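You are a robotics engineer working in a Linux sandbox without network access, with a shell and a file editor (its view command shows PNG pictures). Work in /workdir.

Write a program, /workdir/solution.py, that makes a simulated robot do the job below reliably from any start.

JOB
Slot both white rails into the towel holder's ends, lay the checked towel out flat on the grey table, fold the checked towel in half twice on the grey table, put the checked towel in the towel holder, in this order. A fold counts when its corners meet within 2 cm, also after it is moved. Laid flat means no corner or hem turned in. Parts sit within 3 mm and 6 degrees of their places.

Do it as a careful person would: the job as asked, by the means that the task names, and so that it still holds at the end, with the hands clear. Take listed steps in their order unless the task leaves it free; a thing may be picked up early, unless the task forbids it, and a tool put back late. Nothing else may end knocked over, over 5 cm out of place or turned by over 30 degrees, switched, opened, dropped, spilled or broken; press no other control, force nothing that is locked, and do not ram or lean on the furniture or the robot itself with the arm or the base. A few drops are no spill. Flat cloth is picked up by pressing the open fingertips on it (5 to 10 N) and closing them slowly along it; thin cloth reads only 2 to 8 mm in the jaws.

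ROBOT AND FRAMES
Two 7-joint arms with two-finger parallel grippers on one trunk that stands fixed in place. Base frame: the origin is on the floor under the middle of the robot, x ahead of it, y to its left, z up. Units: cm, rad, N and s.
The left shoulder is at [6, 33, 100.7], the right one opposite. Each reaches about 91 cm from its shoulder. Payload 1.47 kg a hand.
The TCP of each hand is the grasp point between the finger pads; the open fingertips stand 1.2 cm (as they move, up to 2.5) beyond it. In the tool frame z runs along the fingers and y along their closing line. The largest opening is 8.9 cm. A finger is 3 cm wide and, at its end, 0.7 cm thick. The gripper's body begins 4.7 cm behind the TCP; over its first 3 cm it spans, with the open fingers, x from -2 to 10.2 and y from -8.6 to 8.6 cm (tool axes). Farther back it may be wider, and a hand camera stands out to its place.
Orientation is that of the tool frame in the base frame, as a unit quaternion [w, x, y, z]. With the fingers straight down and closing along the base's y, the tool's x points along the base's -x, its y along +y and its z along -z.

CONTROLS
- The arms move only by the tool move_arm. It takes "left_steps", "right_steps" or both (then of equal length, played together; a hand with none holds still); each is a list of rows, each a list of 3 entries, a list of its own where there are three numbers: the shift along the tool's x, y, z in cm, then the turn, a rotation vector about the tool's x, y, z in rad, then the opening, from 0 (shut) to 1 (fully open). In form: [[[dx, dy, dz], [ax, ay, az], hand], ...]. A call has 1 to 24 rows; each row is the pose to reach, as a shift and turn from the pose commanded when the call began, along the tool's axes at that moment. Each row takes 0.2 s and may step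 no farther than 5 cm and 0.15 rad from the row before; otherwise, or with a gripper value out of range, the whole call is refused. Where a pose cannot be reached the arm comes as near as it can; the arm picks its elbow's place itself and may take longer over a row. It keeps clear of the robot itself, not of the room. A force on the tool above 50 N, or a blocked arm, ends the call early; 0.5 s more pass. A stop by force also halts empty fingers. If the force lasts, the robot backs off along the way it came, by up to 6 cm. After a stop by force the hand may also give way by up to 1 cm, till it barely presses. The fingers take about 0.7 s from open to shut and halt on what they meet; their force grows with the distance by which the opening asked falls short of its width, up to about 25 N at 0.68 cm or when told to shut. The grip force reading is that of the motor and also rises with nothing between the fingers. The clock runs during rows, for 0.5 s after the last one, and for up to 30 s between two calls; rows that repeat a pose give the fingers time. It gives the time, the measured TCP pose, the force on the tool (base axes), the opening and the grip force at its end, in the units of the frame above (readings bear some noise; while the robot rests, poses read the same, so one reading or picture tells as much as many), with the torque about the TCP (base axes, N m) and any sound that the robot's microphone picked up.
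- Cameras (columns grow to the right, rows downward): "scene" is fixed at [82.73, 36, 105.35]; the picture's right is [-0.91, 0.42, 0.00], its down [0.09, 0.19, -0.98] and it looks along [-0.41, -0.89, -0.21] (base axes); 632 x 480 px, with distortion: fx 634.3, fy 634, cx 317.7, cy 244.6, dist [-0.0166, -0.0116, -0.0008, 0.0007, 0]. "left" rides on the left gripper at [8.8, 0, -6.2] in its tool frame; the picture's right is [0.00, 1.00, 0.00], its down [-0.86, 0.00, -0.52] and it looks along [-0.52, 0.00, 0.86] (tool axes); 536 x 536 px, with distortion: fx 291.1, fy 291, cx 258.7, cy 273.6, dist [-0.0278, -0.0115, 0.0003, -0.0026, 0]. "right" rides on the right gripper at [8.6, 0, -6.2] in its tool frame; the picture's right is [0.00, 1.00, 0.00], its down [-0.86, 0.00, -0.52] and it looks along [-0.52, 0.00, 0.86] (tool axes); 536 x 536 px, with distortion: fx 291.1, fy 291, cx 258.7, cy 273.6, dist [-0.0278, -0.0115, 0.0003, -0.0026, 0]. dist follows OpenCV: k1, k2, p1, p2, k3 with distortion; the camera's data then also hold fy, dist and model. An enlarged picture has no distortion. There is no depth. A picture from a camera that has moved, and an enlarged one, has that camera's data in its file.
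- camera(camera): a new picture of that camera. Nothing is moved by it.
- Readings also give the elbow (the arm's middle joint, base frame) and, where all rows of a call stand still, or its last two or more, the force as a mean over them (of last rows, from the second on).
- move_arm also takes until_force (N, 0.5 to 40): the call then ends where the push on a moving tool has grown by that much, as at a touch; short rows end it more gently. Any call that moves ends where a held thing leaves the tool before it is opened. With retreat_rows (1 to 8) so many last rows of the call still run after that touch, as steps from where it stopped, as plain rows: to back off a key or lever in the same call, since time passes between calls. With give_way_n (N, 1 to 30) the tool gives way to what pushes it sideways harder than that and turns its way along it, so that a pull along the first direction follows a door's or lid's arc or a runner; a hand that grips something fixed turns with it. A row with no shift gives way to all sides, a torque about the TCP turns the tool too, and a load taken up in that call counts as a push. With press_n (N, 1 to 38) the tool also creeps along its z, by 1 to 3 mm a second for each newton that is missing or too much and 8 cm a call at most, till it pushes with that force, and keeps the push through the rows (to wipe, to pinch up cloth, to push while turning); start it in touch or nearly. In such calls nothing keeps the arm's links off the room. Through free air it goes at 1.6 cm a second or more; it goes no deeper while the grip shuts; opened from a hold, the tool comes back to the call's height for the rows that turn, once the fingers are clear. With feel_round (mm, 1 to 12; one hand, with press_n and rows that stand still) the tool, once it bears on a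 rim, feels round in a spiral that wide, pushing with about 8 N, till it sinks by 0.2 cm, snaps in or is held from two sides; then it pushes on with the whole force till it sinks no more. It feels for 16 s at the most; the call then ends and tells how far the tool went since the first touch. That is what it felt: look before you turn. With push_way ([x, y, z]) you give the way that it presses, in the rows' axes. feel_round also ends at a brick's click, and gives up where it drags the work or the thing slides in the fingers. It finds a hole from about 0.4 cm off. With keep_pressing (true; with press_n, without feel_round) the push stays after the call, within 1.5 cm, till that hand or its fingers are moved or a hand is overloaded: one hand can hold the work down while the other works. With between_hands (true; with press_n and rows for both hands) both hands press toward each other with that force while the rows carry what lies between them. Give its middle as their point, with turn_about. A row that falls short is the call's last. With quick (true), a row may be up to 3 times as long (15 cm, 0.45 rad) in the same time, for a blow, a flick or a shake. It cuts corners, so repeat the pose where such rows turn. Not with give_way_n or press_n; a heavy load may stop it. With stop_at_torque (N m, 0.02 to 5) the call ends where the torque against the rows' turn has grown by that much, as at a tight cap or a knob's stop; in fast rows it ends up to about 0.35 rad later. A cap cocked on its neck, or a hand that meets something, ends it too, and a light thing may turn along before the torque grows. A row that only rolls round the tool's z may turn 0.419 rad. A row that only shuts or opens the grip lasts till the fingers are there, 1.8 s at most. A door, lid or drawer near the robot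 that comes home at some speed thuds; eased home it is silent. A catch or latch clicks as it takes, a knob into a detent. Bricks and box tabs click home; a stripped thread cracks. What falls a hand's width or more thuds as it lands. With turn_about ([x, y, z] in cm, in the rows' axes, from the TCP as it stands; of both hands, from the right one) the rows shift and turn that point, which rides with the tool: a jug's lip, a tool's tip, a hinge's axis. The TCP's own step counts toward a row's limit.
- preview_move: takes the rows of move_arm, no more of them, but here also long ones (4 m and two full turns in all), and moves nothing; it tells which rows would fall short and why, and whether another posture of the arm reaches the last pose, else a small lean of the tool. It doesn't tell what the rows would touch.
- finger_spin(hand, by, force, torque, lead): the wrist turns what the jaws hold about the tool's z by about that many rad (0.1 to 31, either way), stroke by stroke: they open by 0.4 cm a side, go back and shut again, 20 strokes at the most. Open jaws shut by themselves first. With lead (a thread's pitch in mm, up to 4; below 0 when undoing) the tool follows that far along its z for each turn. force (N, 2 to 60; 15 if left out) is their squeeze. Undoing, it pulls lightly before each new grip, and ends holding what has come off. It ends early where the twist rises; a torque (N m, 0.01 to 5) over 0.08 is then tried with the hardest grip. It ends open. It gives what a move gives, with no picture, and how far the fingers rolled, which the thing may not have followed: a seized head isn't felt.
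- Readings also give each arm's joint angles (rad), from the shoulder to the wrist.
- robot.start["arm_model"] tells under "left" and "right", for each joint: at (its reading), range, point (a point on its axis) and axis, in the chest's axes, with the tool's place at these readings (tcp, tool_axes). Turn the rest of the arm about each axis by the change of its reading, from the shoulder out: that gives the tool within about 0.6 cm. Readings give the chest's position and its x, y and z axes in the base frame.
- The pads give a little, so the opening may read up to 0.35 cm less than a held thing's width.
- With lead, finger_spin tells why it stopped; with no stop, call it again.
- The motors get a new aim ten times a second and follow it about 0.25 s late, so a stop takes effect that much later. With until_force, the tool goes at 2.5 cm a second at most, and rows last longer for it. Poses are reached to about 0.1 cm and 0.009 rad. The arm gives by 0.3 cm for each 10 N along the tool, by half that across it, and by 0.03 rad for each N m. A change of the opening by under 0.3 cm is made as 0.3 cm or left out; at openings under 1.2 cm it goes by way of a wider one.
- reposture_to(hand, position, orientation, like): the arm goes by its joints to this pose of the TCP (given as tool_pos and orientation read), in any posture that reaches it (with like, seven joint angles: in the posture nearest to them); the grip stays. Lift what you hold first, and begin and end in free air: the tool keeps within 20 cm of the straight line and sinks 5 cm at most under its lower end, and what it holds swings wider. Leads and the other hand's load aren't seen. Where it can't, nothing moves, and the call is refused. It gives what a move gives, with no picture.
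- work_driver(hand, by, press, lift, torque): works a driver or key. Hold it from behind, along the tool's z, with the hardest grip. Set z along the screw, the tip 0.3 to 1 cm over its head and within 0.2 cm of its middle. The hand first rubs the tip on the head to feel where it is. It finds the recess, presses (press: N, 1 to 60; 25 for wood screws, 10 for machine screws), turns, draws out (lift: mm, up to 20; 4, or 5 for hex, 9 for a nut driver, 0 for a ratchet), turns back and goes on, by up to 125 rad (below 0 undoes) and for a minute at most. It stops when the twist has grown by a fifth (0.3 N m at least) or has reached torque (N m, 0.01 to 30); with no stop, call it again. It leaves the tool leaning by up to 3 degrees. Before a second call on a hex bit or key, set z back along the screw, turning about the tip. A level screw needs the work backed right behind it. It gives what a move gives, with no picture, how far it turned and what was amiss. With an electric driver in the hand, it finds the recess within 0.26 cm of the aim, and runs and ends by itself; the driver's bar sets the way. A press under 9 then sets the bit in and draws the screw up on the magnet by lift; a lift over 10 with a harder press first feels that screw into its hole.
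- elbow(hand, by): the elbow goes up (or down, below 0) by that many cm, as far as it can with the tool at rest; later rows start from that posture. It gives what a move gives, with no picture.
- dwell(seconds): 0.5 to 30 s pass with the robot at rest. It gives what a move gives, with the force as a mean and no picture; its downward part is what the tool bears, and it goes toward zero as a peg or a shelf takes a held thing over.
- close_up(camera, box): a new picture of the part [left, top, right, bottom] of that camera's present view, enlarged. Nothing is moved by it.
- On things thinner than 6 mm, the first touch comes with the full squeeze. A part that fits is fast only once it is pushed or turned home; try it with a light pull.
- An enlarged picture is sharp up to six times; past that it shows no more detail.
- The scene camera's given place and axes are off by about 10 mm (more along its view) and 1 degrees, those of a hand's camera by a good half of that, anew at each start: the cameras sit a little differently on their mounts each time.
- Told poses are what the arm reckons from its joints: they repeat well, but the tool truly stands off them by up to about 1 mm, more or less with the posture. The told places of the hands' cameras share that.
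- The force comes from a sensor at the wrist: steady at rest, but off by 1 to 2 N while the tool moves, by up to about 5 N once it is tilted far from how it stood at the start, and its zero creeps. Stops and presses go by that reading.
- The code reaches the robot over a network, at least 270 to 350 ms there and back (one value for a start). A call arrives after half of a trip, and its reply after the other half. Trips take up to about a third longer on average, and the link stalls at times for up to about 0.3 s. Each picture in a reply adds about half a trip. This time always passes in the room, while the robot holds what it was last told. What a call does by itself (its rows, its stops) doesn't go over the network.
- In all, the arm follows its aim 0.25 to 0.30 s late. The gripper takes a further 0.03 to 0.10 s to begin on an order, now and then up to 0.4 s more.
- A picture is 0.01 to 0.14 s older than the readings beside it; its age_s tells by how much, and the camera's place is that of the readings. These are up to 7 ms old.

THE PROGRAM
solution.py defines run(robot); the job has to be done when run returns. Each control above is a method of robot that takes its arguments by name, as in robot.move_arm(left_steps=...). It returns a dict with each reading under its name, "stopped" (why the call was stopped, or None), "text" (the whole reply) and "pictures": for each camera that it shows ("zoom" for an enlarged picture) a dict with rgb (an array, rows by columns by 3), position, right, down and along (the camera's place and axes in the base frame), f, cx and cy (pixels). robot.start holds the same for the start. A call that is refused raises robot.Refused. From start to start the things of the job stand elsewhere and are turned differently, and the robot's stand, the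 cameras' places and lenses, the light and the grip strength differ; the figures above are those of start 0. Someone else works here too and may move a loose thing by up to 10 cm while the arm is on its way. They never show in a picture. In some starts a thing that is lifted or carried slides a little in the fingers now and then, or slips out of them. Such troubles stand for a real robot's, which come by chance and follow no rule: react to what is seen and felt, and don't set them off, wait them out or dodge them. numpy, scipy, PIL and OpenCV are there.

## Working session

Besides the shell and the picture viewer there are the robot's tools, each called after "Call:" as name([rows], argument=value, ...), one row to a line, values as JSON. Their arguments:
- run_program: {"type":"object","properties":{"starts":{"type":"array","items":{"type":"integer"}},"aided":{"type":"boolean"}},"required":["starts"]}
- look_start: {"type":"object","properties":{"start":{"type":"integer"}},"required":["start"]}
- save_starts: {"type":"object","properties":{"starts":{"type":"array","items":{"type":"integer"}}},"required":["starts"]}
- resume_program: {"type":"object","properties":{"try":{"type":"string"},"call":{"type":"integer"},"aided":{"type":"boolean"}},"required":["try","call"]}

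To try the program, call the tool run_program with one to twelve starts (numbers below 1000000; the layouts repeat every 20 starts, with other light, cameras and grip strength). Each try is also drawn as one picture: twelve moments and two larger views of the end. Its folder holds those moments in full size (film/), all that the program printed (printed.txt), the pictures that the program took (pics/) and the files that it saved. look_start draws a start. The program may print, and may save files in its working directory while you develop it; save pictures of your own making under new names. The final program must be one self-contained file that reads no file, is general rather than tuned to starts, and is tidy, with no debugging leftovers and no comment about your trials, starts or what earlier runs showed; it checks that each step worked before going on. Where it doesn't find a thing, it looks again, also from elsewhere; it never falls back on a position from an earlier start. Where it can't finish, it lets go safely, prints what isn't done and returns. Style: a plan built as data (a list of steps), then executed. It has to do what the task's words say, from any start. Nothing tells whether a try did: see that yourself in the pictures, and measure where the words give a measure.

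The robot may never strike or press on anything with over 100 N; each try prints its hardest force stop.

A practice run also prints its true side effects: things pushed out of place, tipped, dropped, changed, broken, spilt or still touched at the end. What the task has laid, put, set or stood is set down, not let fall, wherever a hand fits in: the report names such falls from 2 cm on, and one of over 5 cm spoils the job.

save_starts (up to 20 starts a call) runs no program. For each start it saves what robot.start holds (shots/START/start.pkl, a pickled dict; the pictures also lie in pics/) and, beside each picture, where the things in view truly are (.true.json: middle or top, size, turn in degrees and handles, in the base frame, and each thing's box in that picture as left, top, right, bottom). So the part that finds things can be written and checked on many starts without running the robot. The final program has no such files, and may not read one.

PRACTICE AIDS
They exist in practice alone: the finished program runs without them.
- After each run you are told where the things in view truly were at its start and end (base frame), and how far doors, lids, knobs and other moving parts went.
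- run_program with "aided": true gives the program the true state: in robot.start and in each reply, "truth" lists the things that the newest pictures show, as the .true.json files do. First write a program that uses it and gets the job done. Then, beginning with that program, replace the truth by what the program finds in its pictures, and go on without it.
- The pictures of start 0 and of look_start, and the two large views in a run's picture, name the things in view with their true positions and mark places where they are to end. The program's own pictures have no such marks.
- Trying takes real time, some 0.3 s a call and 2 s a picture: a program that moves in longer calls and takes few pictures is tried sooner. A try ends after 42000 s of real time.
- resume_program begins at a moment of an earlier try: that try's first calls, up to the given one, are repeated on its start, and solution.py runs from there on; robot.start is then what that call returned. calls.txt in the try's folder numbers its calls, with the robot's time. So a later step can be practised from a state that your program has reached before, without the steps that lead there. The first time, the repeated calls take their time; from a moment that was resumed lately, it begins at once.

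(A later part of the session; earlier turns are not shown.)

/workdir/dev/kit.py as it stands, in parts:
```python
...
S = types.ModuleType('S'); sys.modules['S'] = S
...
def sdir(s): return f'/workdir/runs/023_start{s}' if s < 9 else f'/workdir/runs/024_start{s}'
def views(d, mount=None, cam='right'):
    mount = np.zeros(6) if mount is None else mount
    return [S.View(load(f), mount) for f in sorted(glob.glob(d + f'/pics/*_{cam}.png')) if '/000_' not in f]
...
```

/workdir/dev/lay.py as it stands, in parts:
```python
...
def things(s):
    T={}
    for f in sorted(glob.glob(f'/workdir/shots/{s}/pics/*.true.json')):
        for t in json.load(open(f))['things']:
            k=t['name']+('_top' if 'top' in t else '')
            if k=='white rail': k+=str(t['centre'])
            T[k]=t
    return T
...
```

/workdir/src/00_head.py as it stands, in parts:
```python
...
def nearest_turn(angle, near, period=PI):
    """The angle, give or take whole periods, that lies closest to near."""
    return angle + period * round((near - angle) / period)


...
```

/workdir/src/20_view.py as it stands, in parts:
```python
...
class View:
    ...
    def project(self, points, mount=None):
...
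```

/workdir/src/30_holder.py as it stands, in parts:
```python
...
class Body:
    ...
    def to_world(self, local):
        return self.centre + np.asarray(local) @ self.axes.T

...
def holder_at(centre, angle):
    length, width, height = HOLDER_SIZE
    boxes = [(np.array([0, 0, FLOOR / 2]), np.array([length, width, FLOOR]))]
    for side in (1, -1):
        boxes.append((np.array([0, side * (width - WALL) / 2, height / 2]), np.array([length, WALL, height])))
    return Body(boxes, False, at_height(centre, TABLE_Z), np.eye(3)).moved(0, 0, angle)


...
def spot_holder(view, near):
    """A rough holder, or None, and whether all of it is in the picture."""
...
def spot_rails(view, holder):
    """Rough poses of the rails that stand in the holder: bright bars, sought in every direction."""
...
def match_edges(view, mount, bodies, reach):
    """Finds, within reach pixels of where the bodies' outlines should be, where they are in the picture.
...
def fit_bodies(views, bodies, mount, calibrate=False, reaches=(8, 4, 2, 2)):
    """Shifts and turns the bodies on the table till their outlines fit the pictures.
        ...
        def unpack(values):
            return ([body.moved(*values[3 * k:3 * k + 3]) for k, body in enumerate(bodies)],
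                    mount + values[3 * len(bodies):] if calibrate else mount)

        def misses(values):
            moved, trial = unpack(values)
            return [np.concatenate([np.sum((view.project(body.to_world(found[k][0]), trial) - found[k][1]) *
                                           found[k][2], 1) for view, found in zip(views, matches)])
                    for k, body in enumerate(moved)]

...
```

```bash
cd /workdir; cat src/30_holder.py dev/t2.py dev/kit.py dev/s1.py dev/build.sh
```

```text
# ---------------------------------------------------------------- seeing the holder and the rails

HOLDER_SIZE = np.array([34.0, 23.0, 5.0])
WALL, FLOOR = 0.7, 0.8
FLOOR_Z = TABLE_Z + FLOOR
SLOT_OFFSET = 15.62
RAIL_SIZE = np.array([21.2, 1.4, 4.2])
BOX_EDGES = [(a, a | bit) for a in range(8) for bit in (1, 2, 4) if not a & bit]
BOX_CORNERS = np.array([[(k >> axis & 1) - 0.5 for axis in range(3)] for k in range(8)])


@dataclass
class Body:
    """A rigid thing made of boxes, each a middle and a size in the thing's own axes."""
    boxes: list
    white: bool
    centre: np.ndarray
    axes: np.ndarray

    @property
    def angle(self):
        return angle_of(self.axes[:, 0])

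    def moved(self, x, y, turn):
        return replace(self, centre=self.centre + [x, y, 0.0],
                       axes=Rotation.from_euler("z", turn).as_matrix() @ self.axes)

    def to_world(self, local):
        return self.centre + np.asarray(local) @ self.axes.T

    def to_local(self, points):
        return (np.asarray(points) - self.centre) @ self.axes

    def depth(self, origin, rays):
        """How far along each ray the thing is met, or infinity."""
        start, rays = self.to_local(origin), rays @ self.axes + 1e-12
        nearest = np.full(len(rays), np.inf)
        for middle, size in self.boxes:
            one, other = (middle - size / 2 - start) / rays, (middle + size / 2 - start) / rays
            enter, leave = np.minimum(one, other).max(1), np.maximum(one, other).min(1)
            nearest = np.where((enter < leave) & (enter > 0), np.minimum(nearest, enter), nearest)
        return nearest

    def edge_points(self, spacing):
        """Points along the edges and the edges' directions there, in the thing's own axes."""
        points, ways = [], []
        for middle, size in self.boxes:
            corners = middle + BOX_CORNERS * size
            for a, b in BOX_EDGES:
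                span = corners[b] - corners[a]
                count = max(3, int(np.linalg.norm(span) / spacing))
                points.append(corners[a] + span * np.linspace(0, 1, count + 2)[1:-1, None])
                ways.append(np.tile(unit(span), (count, 1)))
        return np.concatenate(points), np.concatenate(ways)


def holder_at(centre, angle):
    length, width, height = HOLDER_SIZE
    boxes = [(np.array([0, 0, FLOOR / 2]), np.array([length, width, FLOOR]))]
    for side in (1, -1):
        boxes.append((np.array([0, side * (width - WALL) / 2, height / 2]), np.array([length, WALL, height])))
    return Body(boxes, False, at_height(centre, TABLE_Z), np.eye(3)).moved(0, 0, angle)


def rail_at(centre, angle, ground=FLOOR_Z):
    return Body([(np.zeros(3), RAIL_SIZE)], True, at_height(centre, ground + RAIL_SIZE[2] / 2),
                np.eye(3)).moved(0, 0, angle)


def is_wood(tones):
    red, yellow = tones[..., 0], tones[..., 1]
    return (red > 0.12) & (yellow > 0.05) & (yellow < 1.6 * red)


def spot_holder(view, near):
    """A rough holder, or None, and whether all of it is in the picture."""
    chart = Chart(near, 50, 0.4)
    tones, seen = chart.draw(view, TABLE_Z + 2.5)
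    patches = chart.patches(chart.tidy(chart.tidy(is_wood(tones) & seen, 0.4, 0.8), 2.0, 3.0), 150)
    if not patches:
        return None, False
    centre, angle, length, width = chart.box_round(patches[0])
    whole = abs(length - HOLDER_SIZE[0]) < 4 and abs(width - HOLDER_SIZE[1]) < 5
    return holder_at(centre, angle), whole and seen[chart.grown(patches[0], 0.8)].all()


def spot_rails(view, holder):
    """Rough poses of the rails that stand in the holder: bright bars, sought in every direction."""
    chart = Chart(holder.centre, 24, 0.2)
    tones, seen = chart.draw(view, FLOOR_Z + RAIL_SIZE[2] - 0.5)
    blue = tones[..., 2] - tones[..., 1]
    wood = is_wood(tones) & seen
    if not wood.any():
        return []
    blue = np.where(seen, np.clip((blue - np.median(blue[wood])) / 0.6, 0, 1), 0.5).astype(np.float32)
    inside = chart.fill(rectangle(holder.centre, holder.angle, HOLDER_SIZE[0], HOLDER_SIZE[1] - 2))
    stencil = Chart((0, 0), 13, chart.cell)
    angles = holder.angle + np.radians(np.arange(0, 180, 3))
    scores = []
    for angle in angles:
        bar = stencil.fill(rectangle((0, 0), angle, RAIL_SIZE[0], RAIL_SIZE[1]))
        rim = stencil.fill(rectangle((0, 0), angle, RAIL_SIZE[0] + 2, 5.6))
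        rim &= ~stencil.fill(rectangle((0, 0), angle, RAIL_SIZE[0], 2.6))
        scores.append(cv2.filter2D(blue, -1, (bar / bar.sum() - rim / rim.sum()).astype(np.float32)) * inside)
    scores, rails = np.array(scores), []
    while len(rails) < 2 and scores.max() > 0.3:
        k, row, column = np.unravel_index(scores.argmax(), scores.shape)
        rails.append(rail_at(chart.points[row, column], angles[k]))
        scores[:, chart.fill(rectangle(rails[-1].centre, angles[k], 2 * RAIL_SIZE[0], 4.0))] = 0
    return rails


def match_edges(view, mount, bodies, reach):
    """Finds, within reach pixels of where the bodies' outlines should be, where they are in the picture.

    Gives for each body its outline points (own axes), the pixels found, the outline's normals there,
    and the number of points that were sought.
    """
    place, _ = view.pose(mount)
    blue = view.rgb[..., 2].astype(np.float32)
    offsets = np.arange(-reach - 1, reach + 1.01, 0.25)
    matches = []
    for body in bodies:
        local, ways = body.edge_points(0.6)
        points, ways = body.to_world(local), ways @ body.axes.T
        rays = points - place
        aside = np.cross(rays, ways)
        aside *= (np.linalg.norm(rays, axis=1) / view.focal[0] / (np.linalg.norm(aside, axis=1) + 1e-9))[:, None]

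        def pale_at(shift):
            depths = np.array([other.depth(place, rays + shift * aside) for other in bodies])
            whites = np.array([other.white for other in bodies])[depths.argmin(0)]
            return np.where(np.isinf(depths.min(0)), 1.0, whites)

        rise = pale_at(0.05) - pale_at(-0.05)
        hidden = np.min([other.depth(place, rays) for other in bodies], axis=0) < 0.999
        pixels = view.project(points, mount)
        usable = (rise != 0) & (rise == pale_at(2.5) - pale_at(-2.5)) & ~hidden & view.clear(pixels)
        if not usable.any():
            matches.append((local[:0], pixels[:0], pixels[:0], 0))
            continue
        tangents = view.project(points + 0.1 * ways, mount) - pixels
        normals = tangents[:, ::-1] * [-1, 1] / (np.linalg.norm(tangents, axis=1, keepdims=True) + 1e-9)
        normals *= np.sign(np.sum(normals * (view.project(points + aside, mount) - pixels), 1) * rise)[:, None]
        local, pixels, normals = local[usable], pixels[usable], normals[usable]
        lines = pixels[:, None] + offsets[:, None] * normals[:, None]
        profiles = ndimage.map_coordinates(blue, [lines[..., 1], lines[..., 0]], order=1, mode="nearest")
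        slopes = ndimage.gaussian_filter1d(profiles, 3.0, order=1)
        peaks = slopes[:, 4:-4].argmax(1) + 4
        before, top, after = (slopes[np.arange(len(peaks)), peaks + k] for k in (-1, 0, 1))
        shifts = offsets[peaks] + 0.125 * (before - after) / np.minimum(before - 2 * top + after, -1e-6)
        good = (top > 1.0) & (top >= before) & (top >= after)
        matches.append((local[good], (pixels + shifts[:, None] * normals)[good], normals[good], len(local)))
    return matches


def fit_bodies(views, bodies, mount, calibrate=False, reaches=(8, 4, 2, 2)):
    """Shifts and turns the bodies on the table till their outlines fit the pictures.

    With calibrate, the camera's mount is fitted too. Gives the bodies, the mount, and for each body the
    share of its outline that was found in its place.
    """
    for reach in reaches:
        matches = [match_edges(view, mount, bodies, reach) for view in views]

        def unpack(values):
            return ([body.moved(*values[3 * k:3 * k + 3]) for k, body in enumerate(bodies)],
                    mount + values[3 * len(bodies):] if calibrate else mount)

        def misses(values):
            moved, trial = unpack(values)
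            return [np.concatenate([np.sum((view.project(body.to_world(found[k][0]), trial) - found[k][1]) *
                                           found[k][2], 1) for view, found in zip(views, matches)])
                    for k, body in enumerate(moved)]

        scale = np.array([1, 1, 0.1] * len(bodies) + [0.02, 0.02, 0.02, 1, 1, 1] * calibrate)
        values = optimize.least_squares(lambda v: np.concatenate(misses(v) + [0.3 * v / scale]),
                                        np.zeros(len(scale)), x_scale=scale, loss="soft_l1",
                                        f_scale=reach / 8, max_nfev=20).x
        shares = [np.sum(abs(miss) < 1.0) / max(20, sum(found[k][3] for found in matches))
                  for k, miss in enumerate(misses(values))]
        bodies, mount = unpack(values)
    return bodies, mount, shares


from kit import *
ims=[]
for s in (map(int, sys.argv[1:]) if sys.argv[1:] else range(20)):
    if s == 12: continue
    t0=time.process_time()
    V = views(sdir(s)); T = things(s); H = T['towel holder']
    h, whole = S.spot_holder(V[0], [48, -45])
    h2, whole2 = S.spot_holder(V[2], h.centre)
    rails = S.spot_rails(V[2], h2)
    B, m, sh = S.fit_bodies(V[1:4], [h2] + rails, np.zeros(6), True, (20, 12, 6, 3, 2, 2))
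    err = lambda b, t, o=0: np.append(b.centre[:2] - t['centre'][:2], (np.degrees(b.angle) - t['yaw'] + o + 90) % 180 - 90)
    R = [t for k, t in T.items() if 'rail' in k]
    print(s, whole, whole2, err(h2, H, 90), '->', err(B[0], H, 90), [B[0].to_local(b.centre)[:2] for b in B[1:]], np.degrees(m[:3]), m[3:], np.array(sh), round(time.process_time()-t0,1))
    if sys.argv[1:]:
      for v in V[1:4]:
        im = cv2.resize(v.rgb[..., ::-1], None, fx=2, fy=2, interpolation=cv2.INTER_CUBIC)
        for b, (loc, px, n, c) in zip(B, S.match_edges(v, m, B, 2)):
            for p, q, nn in zip(v.project(b.to_world(loc), m), px, n):
                cv2.line(im, tuple(np.int32(p * 2 + .5)), tuple(np.int32((p + 10 * (q - p)) * 2 + .5)), (0, 0, 255))
        ims.append(im[:760])
if ims: mont(ims, '/workdir/tmp/m.png', 3, 480)
import sys, glob, json, pickle, importlib.util, types, time
sys.path.insert(0, '/workdir/dev')
import numpy as np, cv2
from tools import load
from mont import mont
from lay import things
S = types.ModuleType('S'); sys.modules['S'] = S
exec(compile(''.join(open(f).read() for f in sorted(glob.glob('/workdir/src/*.py'))), 'src', 'exec'), S.__dict__)
def sdir(s): return f'/workdir/runs/023_start{s}' if s < 9 else f'/workdir/runs/024_start{s}'
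def views(d, mount=None, cam='right'):
    mount = np.zeros(6) if mount is None else mount
    return [S.View(load(f), mount) for f in sorted(glob.glob(d + f'/pics/*_{cam}.png')) if '/000_' not in f]
np.set_printoptions(precision=2, suppress=True, linewidth=170)
def truth(reply, name):
    return [t for t in reply['truth'] if t['name'] == name and 'centre' in t]
def run(robot):
    arms = Arms(robot); eye = Eye(arms)
    arms.go({'left': Aim([28, 38, 108], PI, FULL_GAP), 'right': eye.aim_at([48, -45, 74], 50, PI / 2)}, rest=1)
    r = arms.call('camera', camera='right')
    H = truth(r, 'towel holder')[0]; c = np.array(H['centre']); e = easy_yaw('right', c)
    for yaw, d in ((e - PI / 2, 34), (e, 40), (e + PI / 2, 30)):
        eye.look(c, d, yaw)
    eye.look([48, c[1] + 38], 55)
#!/bin/bash
# build.sh [dev file appended]
cd /workdir; cat src/*.py $@ > solution.py; python3 -c "import ast;ast.parse(open('solution.py').read())"; date
```

```bash
cd /workdir; cat dev/lay.py dev/tools.py dev/mont.py dev/last.sh; ls runs/023_start4 runs/023_start4/pics; python3 dev/mont.py tmp/m.png 3 536 runs/023_start4/pics/*_right.png
```

```text
import json,glob,numpy as np,cv2,math
def things(s):
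    T={}
    for f in sorted(glob.glob(f'/workdir/shots/{s}/pics/*.true.json')):
        for t in json.load(open(f))['things']:
            k=t['name']+('_top' if 'top' in t else '')
            if k=='white rail': k+=str(t['centre'])
            T[k]=t
    return T
def rect(c,sz,yaw):
    a=math.radians(yaw); R=np.array([[math.cos(a),-math.sin(a)],[math.sin(a),math.cos(a)]])
    return np.array(c[:2])+np.array([[1,1],[1,-1],[-1,-1],[-1,1]])*np.array(sz[:2])/2@R.T
if __name__=='__main__':
    ims=[]
    for s in range(20):
        T=things(s); im=np.full((230,340,3),255,np.uint8)
        px=lambda P:np.int32(np.stack([(70-np.atleast_2d(P)[:,1])*2,(115-np.atleast_2d(P)[:,0])*2],-1))
        for k,t in T.items():
            if 'size' in t: cv2.polylines(im,[px(rect(t.get('centre',t.get('top')),t['size'],t['yaw']))],True,(0,0,0) if 'table' in k else (0,80,160) if 'holder' in k else (200,100,0),1)
            elif 'corners' in t: cv2.polylines(im,[px(np.array(t['corners']))],True,(0,200,200),1)
        for y in (33,-33): cv2.circle(im,tuple(px([6,y])[0].tolist()),3,(0,0,255),-1); cv2.circle(im,tuple(px([6,y])[0].tolist()),144,(200,200,255),1)
        cv2.putText(im,str(s),(3,14),0,.5,(0,0,255)); ims.append(im)
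        print(s,[ (k,t.get('centre',t.get('top')),t.get('yaw')) for k,t in T.items() if 'rail' not in k and 'shirt' not in k and k!='towel holder_top'])
    cv2.imwrite('/workdir/tmp/m.png',np.vstack([np.hstack(ims[r:r+4]) for r in range(0,20,4)]))
import json, cv2, numpy as np, math
def load(path):
    path=path.replace('.png','')
    d=json.load(open(path+'.json')); d={k:(np.array(v,float) if isinstance(v,list) else v) for k,v in d.items()}
    d['rgb']=cv2.imread(path+'.png')[...,::-1].copy(); return d
def ray(pic,uv):
    uv=np.atleast_2d(np.array(uv,float))
    K=np.array([[pic['f'],0,pic['cx']],[0,pic.get('fy',pic['f']),pic['cy']],[0,0,1]])
    n=cv2.undistortPoints(uv.reshape(-1,1,2),K,np.array(pic.get('dist',np.zeros(5)),float)).reshape(-1,2)
    return n[:,:1]*pic['right']+n[:,1:]*pic['down']+pic['along']
def plane(pic,uv,z):
    r=ray(pic,uv); return pic['position']+r*((z-pic['position'][2])/r[:,2])[:,None]
import sys, cv2, numpy as np, os
def mont(files, out, cols=3, h=536, label=True):
    ims=[]
    for f in files:
        im = cv2.imread(f) if isinstance(f,str) else f
        s=h/im.shape[0]; im=cv2.resize(im,None,fx=s,fy=s,interpolation=cv2.INTER_AREA if s<1 else cv2.INTER_CUBIC)
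        if label and isinstance(f,str): cv2.putText(im,os.path.basename(f)[:-4],(4,16),0,0.5,(0,0,255),1,cv2.LINE_AA)
        ims.append(im)
    W=max(i.shape[1] for i in ims)
    ims=[cv2.copyMakeBorder(i[:h],0,h-min(h,i.shape[0]),0,W-i.shape[1],0) for i in ims]
    cols=min(cols,len(ims))
    while len(ims)%cols: ims.append(ims[0]*0)
    cv2.imwrite(out,np.vstack([np.hstack(ims[r:r+cols]) for r in range(0,len(ims),cols)]))
if __name__=='__main__':
    mont(sys.argv[4:], sys.argv[1], int(sys.argv[2]), int(sys.argv[3]))
#!/bin/bash
# usage: last.sh N cols height [exclude]
d=$(ls -d /workdir/runs/*/ | tail -1)
python3 /workdir/dev/mont.py /workdir/tmp/m.png $2 $3 $(ls $d/pics/*.png | grep -v -E "${4:-zzzz}" | tail -$1); date
runs/023_start4:
calls.txt
film
film.png
pics
printed.txt
solution.py

runs/023_start4/pics:
000_left.json
000_left.png
000_right.json
000_right.png
000_scene.json
000_scene.png
004_right.json
004_right.png
006_right.json
006_right.png
009_right.json
009_right.png
011_right.json
011_right.png
012_scene.json
012_scene.png
015_right.json
015_right.png
```

View /workdir/tmp/m.png

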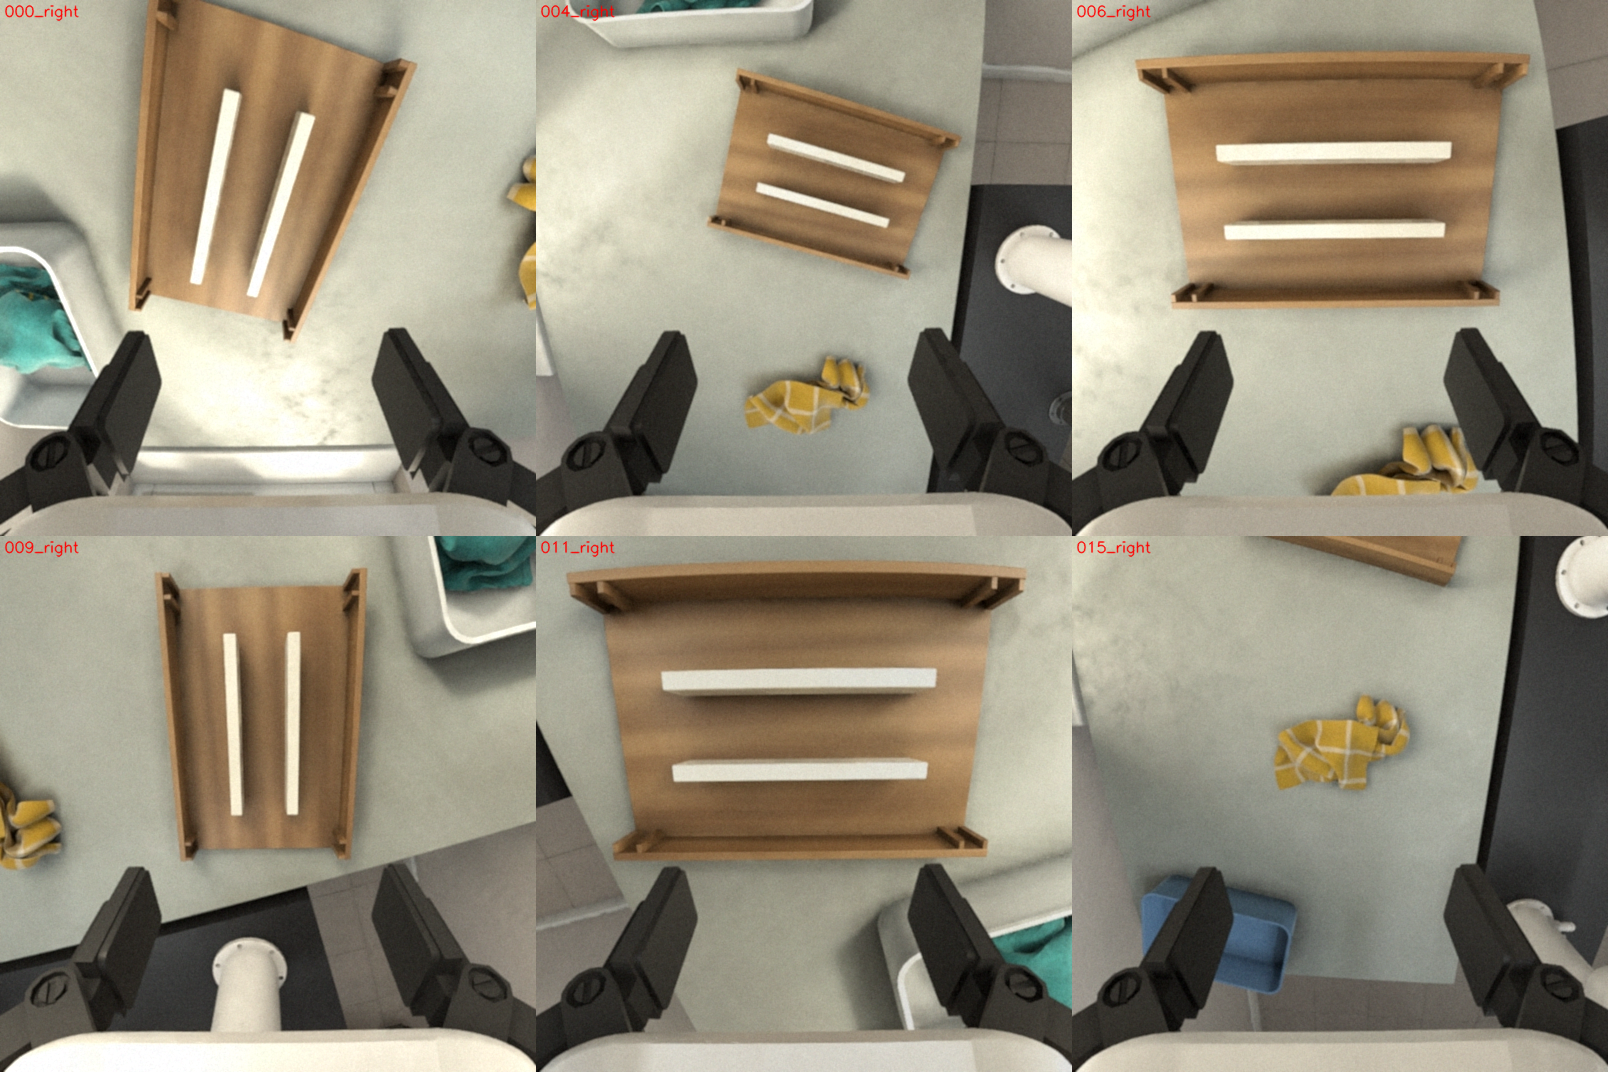

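```bash
cd /workdir; python3 - <<'E'
import re
p='src/30_holder.py'; s=open(p).read()
s=s.replace('''    blue = view.rgb[..., 2].astype(np.float32)
    offsets''','''    red, _, blue = np.moveaxis(view.rgb.astype(np.float32), -1, 0)
    if reach > 2:
        blue = 200 * ndimage.gaussian_filter(blue, 0.8) / (ndimage.gaussian_filter(red, 0.8) + 4)
    offsets''')
s=s.replace('''        values = optimize.least_squares(lambda v: np.concatenate(misses(v) + [0.3 * v / scale]),
                                        np.zeros(len(scale)), x_scale=scale, loss="soft_l1",
                                        f_scale=reach / 8, max_nfev=20).x
''','''
        def cost(values):
            miss = np.concatenate(misses(values))
            return np.concatenate([miss / (1 + (8 * miss / reach)**2)**0.25, 0.3 * values / scale,
                                   math.sqrt(2 * reach) * unpack(values)[1] / MOUNT_SPREAD])

        values = optimize.least_squares(cost, np.zeros(len(scale)), x_scale=scale, max_nfev=20).x
''')
s=s.replace('BOX_EDGES =','MOUNT_SPREAD = np.array([0.01, 0.01, 0.01, 0.5, 0.5, 0.8])\nBOX_EDGES =')
open(p,'w').write(s)
p='dev/t2.py'; s=open(p).read()
s=s.replace("S.fit_bodies(V[1:4]","S.fit_bodies(V[0:4]")
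open(p,'w').write(s)
E
cd dev; python3 t2.py
```

```text
0 True True [-1.04 -0.1   0.06] -> [-0.27 -0.12  0.06] [array([ 0.07, -3.58]), array([0.06, 3.63])] [ 0.44 -0.1  -0.26] [ 0.1  -0.02 -1.51] [0.75 0.92 0.8 ] 2.4
1 False True [0.51 0.45 0.37] -> [-0.28  0.18  0.21] [array([ 0.11, -3.58]), array([0.12, 3.61])] [-0.42  0.31  0.33] [ 0.14  0.37 -0.23] [0.76 0.99 0.93] 2.5
2 True False [-0.76  0.47 -0.29] -> [-0.11 -0.04  0.25] [array([ 0.01, -3.69]), array([0.03, 3.52])] [-0.03 -0.6  -0.32] [-0.38 -0.36 -0.19] [0.66 0.99 0.99] 3.0
3 True False [-0.34 -0.12 -0.69] -> [-0.27  0.14 -0.28] [array([0.01, 3.7 ]), array([ 0.01, -3.5 ])] [ 0.69 -0.76 -0.43] [0.43 0.52 0.78] [0.81 0.97 1.  ] 2.3
4 True True [-0.42 -0.23  1.07] -> [-0.06  0.1   0.54] [array([ 0.07, -3.57]), array([0.08, 3.63])] [ 0.34 -0.52  0.17] [-0.11  0.25 -0.81] [0.8  0.9  0.84] 2.6
5 True False [-0.5  -0.36 -0.13] -> [-0.23 -0.15 -0.16] [array([ 0.05, -3.57]), array([0.04, 3.62])] [-0.09  0.06 -0.03] [-0.21 -0.47  0.16] [0.78 0.96 0.9 ] 2.5
6 True False [-0.12 -0.02 -0.18] -> [ 0.06  0.13 -0.18] [array([ 0.01, -3.69]), array([0.02, 3.54])] [-0.25  0.25  0.08] [-0.02 -0.58  0.49] [0.61 0.98 0.98] 2.6
7 True False [-0.58  0.29  0.3 ] -> [ 0.02 -0.08  0.  ] [array([-0.02,  3.63]), array([-0.02, -3.58])] [ 0.36 -0.03  0.28] [-0.29 -0.57  0.58] [0.83 0.89 0.77] 2.5
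8 False True [ 0.22 -0.19 -0.16] -> [0.02 0.06 0.53] [array([ 0.03, -3.57]), array([0.02, 3.63])] [-0.28  0.27 -0.46] [-0.15  0.1  -0.13] [0.8  0.9  0.84] 2.5
9 True True [-0.54  0.18  0.04] -> [ 0.06  0.11 -0.17] [array([0.04, 3.5 ]), array([ 0.05, -3.7 ])] [0.26 0.03 0.01] [-0.23 -0.28 -0.55] [0.85 0.99 0.91] 2.3
10 True True [-0.66  0.62 -0.53] -> [-0.05 -0.02  0.17] [array([-0.  , -3.57]), array([-0.  ,  3.62])] [ 0.39  0.02 -0.71] [ 0.44 -0.54  0.09] [0.78 0.95 0.84] 2.3
11 False True [ 0.26 -0.13  0.36] -> [ 0.04 -0.06 -0.27] [array([ 0.07, -3.59]), array([0.07, 3.61])] [0.04 0.17 0.54] [-0.09  0.15  0.57] [0.88 0.94 0.84] 2.1
13 False True [ 0.13  0.07 -0.09] -> [-0.3  -0.03 -0.47] [array([ 0.01, -3.73]), array([0.01, 3.49])] [-0.45 -0.01  0.21] [ 0.17 -0.22  0.22] [0.77 0.98 0.98] 2.8
14 True True [-0.39 -0.46 -0.54] -> [-0.26  0.07 -0.54] [array([ 0.04, -3.73]), array([0.04, 3.47])] [-0.46 -0.47 -0.16] [-0.17 -0.45  0.17] [0.75 1.   1.  ] 2.3
15 True True [-0.32  0.71 -0.05] -> [-0.22 -0.07  0.12] [array([ 0.07, -3.6 ]), array([0.06, 3.6 ])] [-0.72  0.38 -0.06] [ 0.31 -0.88 -0.32] [0.8  0.9  0.83] 2.1
16 True False [ 0.45 -1.29 -0.23] -> [-0.04 -0.12 -0.39] [array([-0.  , -3.59]), array([-0.01,  3.62])] [-0.4 -0.2  0.1] [-0.53  0.32  1.27] [0.74 0.99 0.84] 2.4
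17 True True [0.2 0.5 0. ] -> [0.05 0.14 0.22] [array([ 0.02, -3.58]), array([0.02, 3.63])] [ 0.   -0.08 -0.18] [ 0.36 -0.06  0.52] [0.82 0.85 0.74] 2.5
18 True True [ 0.34 -0.17  0.37] -> [-0.01 -0.05  0.29] [array([ 0.07, -3.65]), array([0.07, 3.55])] [-0.06 -0.01  0.05] [ 0.07  0.34 -0.05] [0.7  0.94 0.99] 2.5
19 True False [0.48 0.49 0.33] -> [-0.08 -0.12  0.46] [array([-0.  , -3.58]), array([-0.01,  3.63])] [-0.14  0.69  0.14] [0.13 0.15 0.76] [0.77 0.91 0.81] 2.6
```

```bash
cd /workdir/dev; python3 t2.py 2 6
```

```text
2 True False [-0.76  0.47 -0.29] -> [-0.11 -0.04  0.25] [array([ 0.01, -3.69]), array([0.03, 3.52])] [-0.03 -0.6  -0.32] [-0.38 -0.36 -0.19] [0.66 0.99 0.99] 2.8
6 True False [-0.12 -0.02 -0.18] -> [ 0.06  0.13 -0.18] [array([ 0.01, -3.69]), array([0.02, 3.54])] [-0.25  0.25  0.08] [-0.02 -0.58  0.49] [0.61 0.98 0.98] 2.9
```

View /workdir/tmp/m.png

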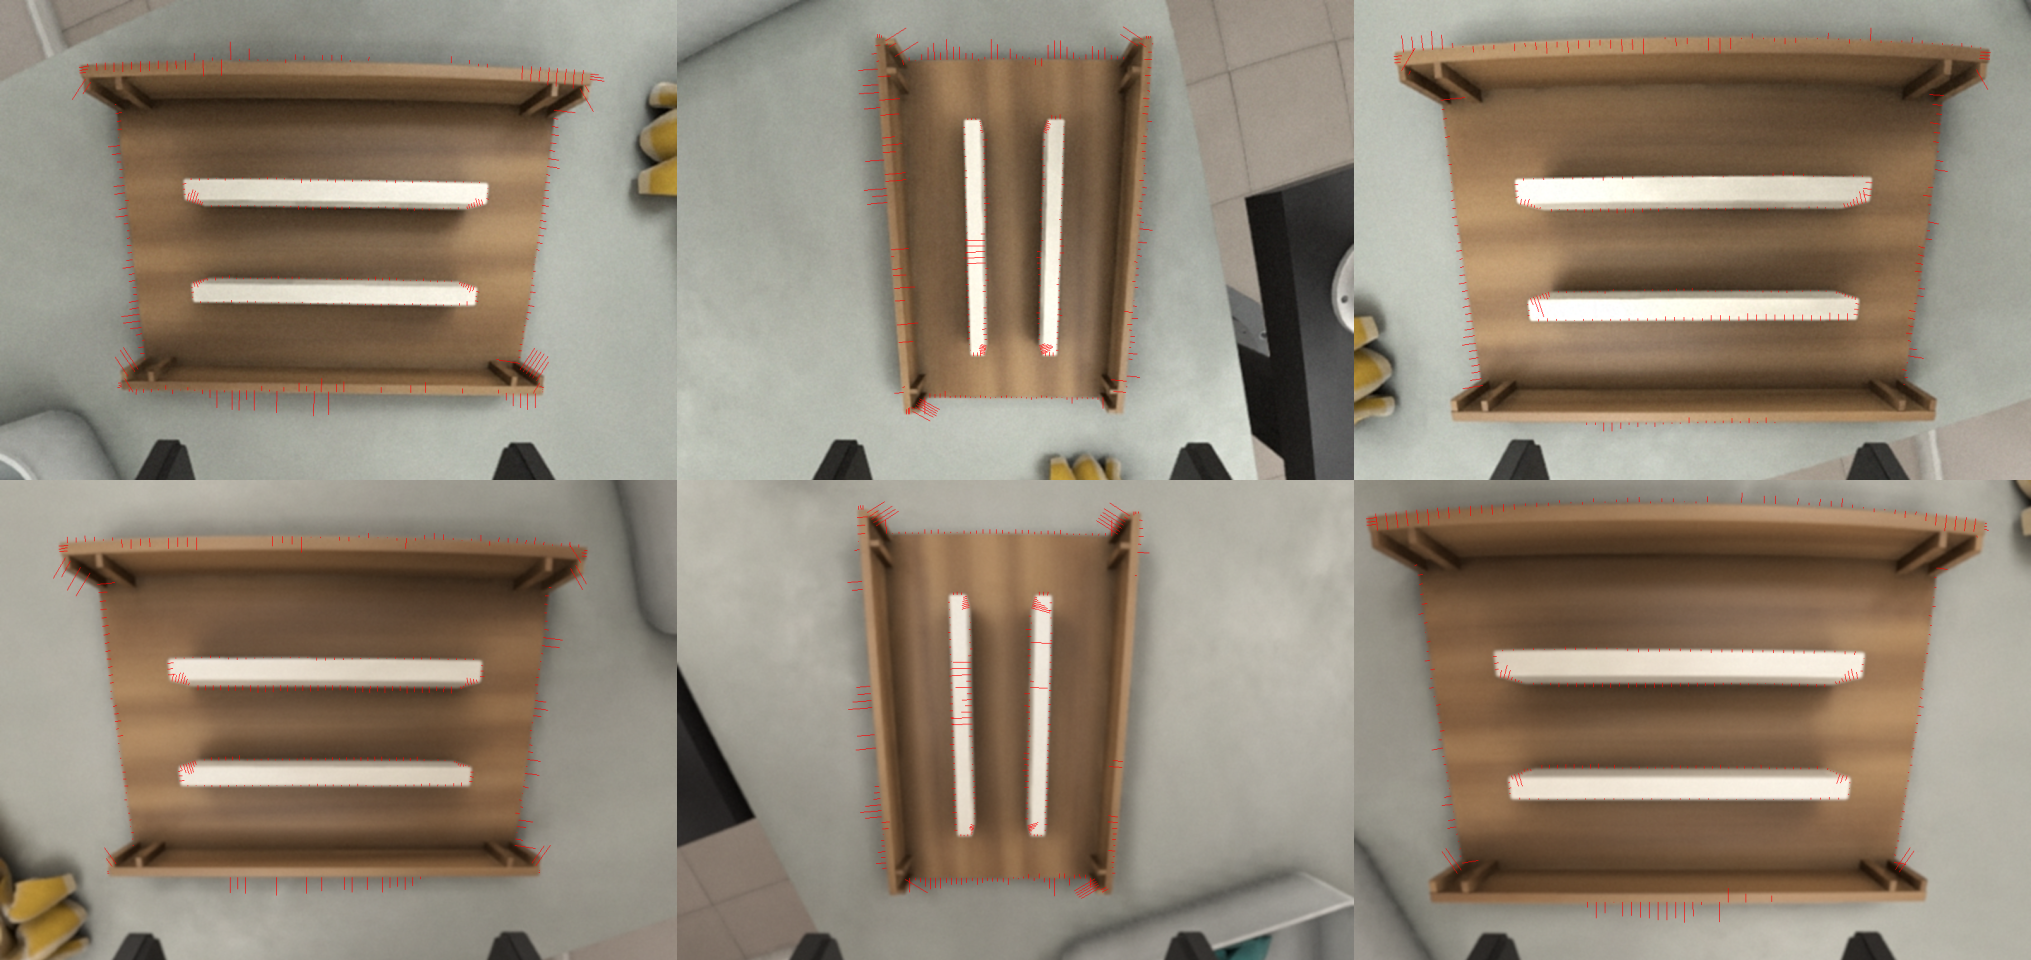

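```bash
cd /workdir/dev; cat > t3.py <<'E'
from kit import *
from scipy import optimize
# per-edge residuals of the holder in its own frame, by triangulation over many views
import collections
acc = collections.defaultdict(list)
for s in [0,1,3,4,5,7,9,10,11,13,15,17,18]:
    V = views(sdir(s))
    h, whole = S.spot_holder(V[0], [48, -45]); h2, _ = S.spot_holder(V[2], h.centre)
    rails = S.spot_rails(V[2], h2)
    B, m, sh = S.fit_bodies(V[0:4], rails, np.zeros(6), True, (20, 12, 6, 3, 2, 2))
    c = (B[0].centre + B[1].centre) / 2; a = (S.nearest_turn(B[0].angle, h2.angle) + S.nearest_turn(B[1].angle, h2.angle)) / 2
    H = S.holder_at(c, a)
    for v in V[:4]:
        red, _, blue = np.moveaxis(v.rgb.astype(np.float32), -1, 0)
        loc, px, n, cnt = S.match_edges(v, m, [H] + B, 6)[0]
        p0 = v.project(H.to_world(loc), m)
        J = np.stack([np.sum((v.project(H.to_world(loc + 0.01 * e * np.where(loc < 0, -1, 1)), m) - p0) * n, 1) / .01 for e in np.eye(3)], 1)
        r = np.sum((px - p0) * n, 1)
        for l, j, rr in zip(np.abs(loc), J, r):
            if l[2] > 4.99 and l[0] < 16.99: key = ('top', round(l[1], 1), int(l[0] // 2) * 2 + 1)
            elif l[0] > 16.99 and l[2] < .81 and l[1] < 10: key = ('floor', round(l[2], 1))
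            elif l[0] > 16.99: key = ('end', round(l[1], 1) if l[2] < 4.99 else 'topend')
            else: key = ('other', round(l[1], 1), round(l[2], 1))
            acc[key].append(np.append(j, rr))
for k in sorted(acc, key=str):
    A = np.array(acc[k])
    if len(A) < 20: continue
    x = optimize.least_squares(lambda v: np.append(A[:, :3] @ v - A[:, 3], 0.5 * v), np.zeros(3), loss='soft_l1', f_scale=.3).x
    print(k, len(A), x, np.median(abs(A[:, :3] @ x - A[:, 3])).round(2), A[:, :3].std(0))
E
python3 t3.py; python3 - <<'E'
import cv2
a=cv2.imread('/workdir/runs/023_start4/pics/011_right.png'); b=cv2.imread('/workdir/runs/023_start4/pics/006_right.png')
import numpy as np
c=[cv2.resize(x,None,fx=6,fy=6,interpolation=cv2.INTER_CUBIC) for x in (a[20:100,20:140],a[20:100,380:500],a[260:340,65:185],a[260:340,345:465])]
cv2.imwrite('/workdir/tmp/m.png',np.vstack([np.hstack(c[:2]),np.hstack(c[2:])]))
E
```

```text
('end', 'topend') 342 [-0.1   0.01  0.22] 2.18 [2.01 0.   2.12]
('end', np.float64(10.3)) 166 [ 0.14 -0.01  0.  ] 2.53 [1.75 0.   1.62]
('end', np.float64(10.8)) 1011 [-0.   -0.47  0.11] 1.63 [1.22 1.98 0.  ]
('end', np.float64(11.5)) 22 [ 1.05 -0.34  0.  ] 0.06 [0.19 0.19 0.  ]
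('floor', np.float64(0.8)) 3029 [-0.13  0.1   0.33] 2.37 [1.72 0.   1.58]
('other', np.float64(11.5), np.float64(0.0)) 112 [ 0.   -0.26  0.01] 0.08 [0.   0.01 0.  ]
('top', np.float64(11.5), 1) 570 [ 0.02  0.12 -0.24] 1.87 [0.   2.58 1.8 ]
('top', np.float64(11.5), 11) 505 [ 0.08  0.12 -0.3 ] 1.82 [0.   2.54 1.75]
('top', np.float64(11.5), 13) 486 [ 0.08  0.13 -0.4 ] 1.79 [0.   2.5  1.74]
('top', np.float64(11.5), 15) 599 [ 0.05  0.03 -0.18] 1.74 [0.   2.44 1.73]
('top', np.float64(11.5), 17) 121 [-0.02 -0.12  0.18] 1.68 [0.   2.37 1.7 ]
('top', np.float64(11.5), 3) 760 [ 0.06  0.11 -0.21] 1.8 [0.   2.58 1.8 ]
('top', np.float64(11.5), 5) 570 [ 0.06  0.12 -0.25] 1.78 [0.   2.56 1.79]
('top', np.float64(11.5), 7) 549 [ 0.05  0.13 -0.3 ] 1.72 [0.   2.58 1.79]
('top', np.float64(11.5), 9) 694 [ 0.1   0.12 -0.31] 1.74 [0.   2.58 1.77]
```

View /workdir/tmp/m.png

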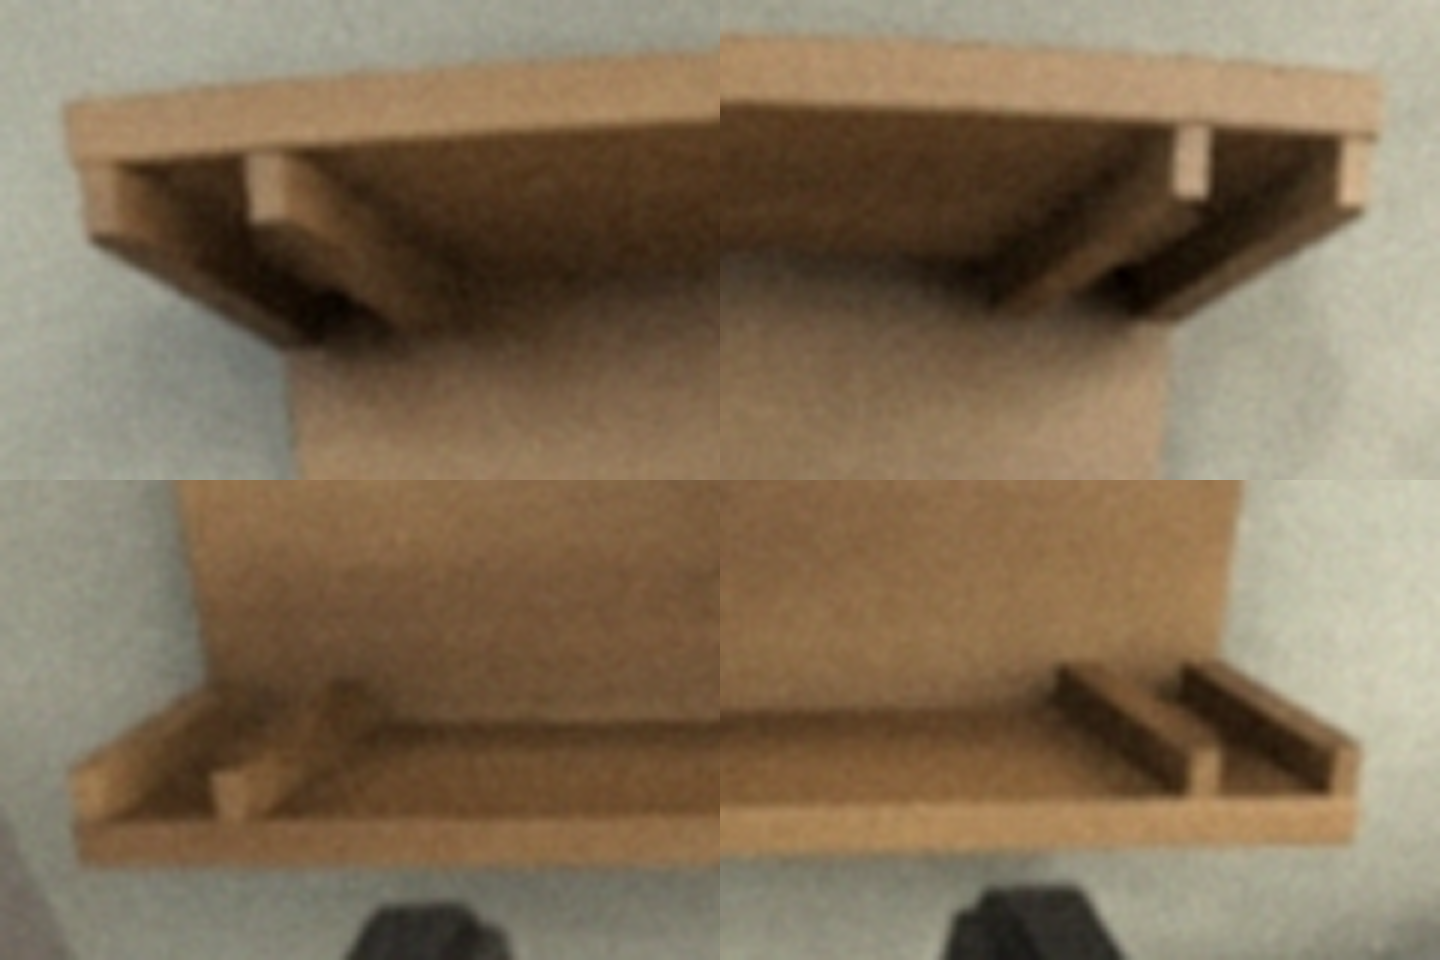

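```bash
cd /workdir/dev; python3 - <<'E'
s=open('t3.py').read()
s=s.replace("B, m, sh = S.fit_bodies(V[0:4], rails, np.zeros(6), True, (20, 12, 6, 3, 2, 2))","B, m, sh = S.fit_bodies(V[0:4], [h2] + rails, np.zeros(6), True, (20, 12, 6, 3, 2, 2)); B = B[1:]")
s=s.replace("H = S.holder_at(c, a)","H = S.holder_at(c, a); print(s, V[1].dist, V[1].focal)")
open('t3.py','w').write(s)
E
python3 t3.py; python3 -c "
from lay import things
for s in range(0,20,4): print([(k,t.get('size')) for k,t in things(s).items() if 'holder' in k or 'rail' in k])"
```

```text
0 [-0.03 -0.01  0.   -0.    0.  ] [291.1 291. ]
1 [-0.03 -0.01  0.   -0.    0.  ] [291.1 291. ]
3 [-0.03 -0.01  0.   -0.    0.  ] [291.1 291. ]
4 [-0.03 -0.01  0.   -0.    0.  ] [291.1 291. ]
5 [-0.03 -0.01  0.   -0.    0.  ] [291.1 291. ]
7 [-0.03 -0.01  0.   -0.    0.  ] [291.1 291. ]
9 [-0.03 -0.01  0.   -0.    0.  ] [291.1 291. ]
10 [-0.03 -0.01  0.   -0.    0.  ] [291.1 291. ]
11 [-0.03 -0.01  0.   -0.    0.  ] [291.1 291. ]
13 [-0.03 -0.01  0.   -0.    0.  ] [291.1 291. ]
15 [-0.03 -0.01  0.   -0.    0.  ] [291.1 291. ]
17 [-0.03 -0.01  0.   -0.    0.  ] [291.1 291. ]
18 [-0.03 -0.01  0.   -0.    0.  ] [291.1 291. ]
('end', 'topend') 448 [-0.07  0.03  0.06] 0.2 [2.14 0.   2.3 ]
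('end', np.float64(10.3)) 191 [ 0.19 -0.02 -0.39] 1.21 [1.75 0.   1.63]
('end', np.float64(10.8)) 1177 [-0.14 -0.63  0.23] 1.23 [1.36 2.01 0.  ]
('end', np.float64(11.5)) 44 [ 0.43 -0.07 -0.  ] 0.14 [0.31 0.23 0.  ]
('floor', np.float64(0.8)) 3380 [-0.04 -0.09  0.04] 0.24 [1.77 0.   1.63]
('other', np.float64(11.5), np.float64(0.0)) 224 [-0.01  0.03  2.06] 0.1 [0.   0.1  0.07]
('other', np.float64(11.5), np.float64(0.8)) 56 [-0.    0.03 -0.  ] 0.08 [0.   0.08 0.  ]
('top', np.float64(11.5), 1) 606 [-0.01  0.09 -0.22] 0.25 [0.   2.72 1.85]
('top', np.float64(11.5), 11) 523 [-0.08  0.09 -0.22] 0.23 [0.   2.69 1.82]
('top', np.float64(11.5), 13) 501 [-0.14  0.07 -0.2 ] 0.22 [0.   2.65 1.81]
('top', np.float64(11.5), 15) 631 [-0.15  0.02 -0.1 ] 0.22 [0.   2.61 1.8 ]
('top', np.float64(11.5), 17) 150 [-0.03 -0.01 -0.04] 0.18 [0.   2.55 1.82]
('top', np.float64(11.5), 3) 808 [ 0.    0.09 -0.21] 0.24 [0.   2.71 1.85]
('top', np.float64(11.5), 5) 608 [-0.02  0.1  -0.23] 0.25 [0.   2.69 1.84]
('top', np.float64(11.5), 7) 586 [-0.03  0.09 -0.2 ] 0.25 [0.   2.7  1.83]
('top', np.float64(11.5), 9) 731 [-0.05  0.09 -0.23] 0.24 [0.   2.71 1.83]
[('towel holder', [23.0, 34.0, 5.0]), ('white rail[51.2, -48.7, 76.9]', [21.2, 1.4, 4.2]), ('white rail[50.8, -55.9, 76.9]', [21.2, 1.4, 4.2])]
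[('towel holder', [23.0, 34.0, 5.0]), ('white rail[42.1, -50.1, 76.9]', [21.2, 1.4, 4.2]), ('white rail[44.1, -43.1, 76.9]', [21.2, 1.4, 4.2]), ('towel holder_top', [21.0, 29.0])]
[('towel holder', [23.0, 34.0, 5.0]), ('white rail[57.6, -26.7, 76.9]', [21.2, 1.4, 4.2]), ('white rail[53.2, -32.4, 76.9]', [21.2, 1.4, 4.2]), ('towel holder_top', [21.0, 29.0])]
[('towel holder', [23.0, 34.0, 5.0]), ('white rail[49.1, -36.9, 76.9]', [21.2, 1.4, 4.2]), ('white rail[47.8, -29.8, 76.9]', [21.2, 1.4, 4.2]), ('towel holder_top', [21.0, 29.0])]
[('towel holder', [23.0, 34.0, 5.0]), ('white rail[44.9, -56.9, 76.9]', [21.2, 1.4, 4.2]), ('white rail[44.5, -49.7, 76.9]', [21.2, 1.4, 4.2]), ('towel holder_top', [21.0, 29.0])]
```

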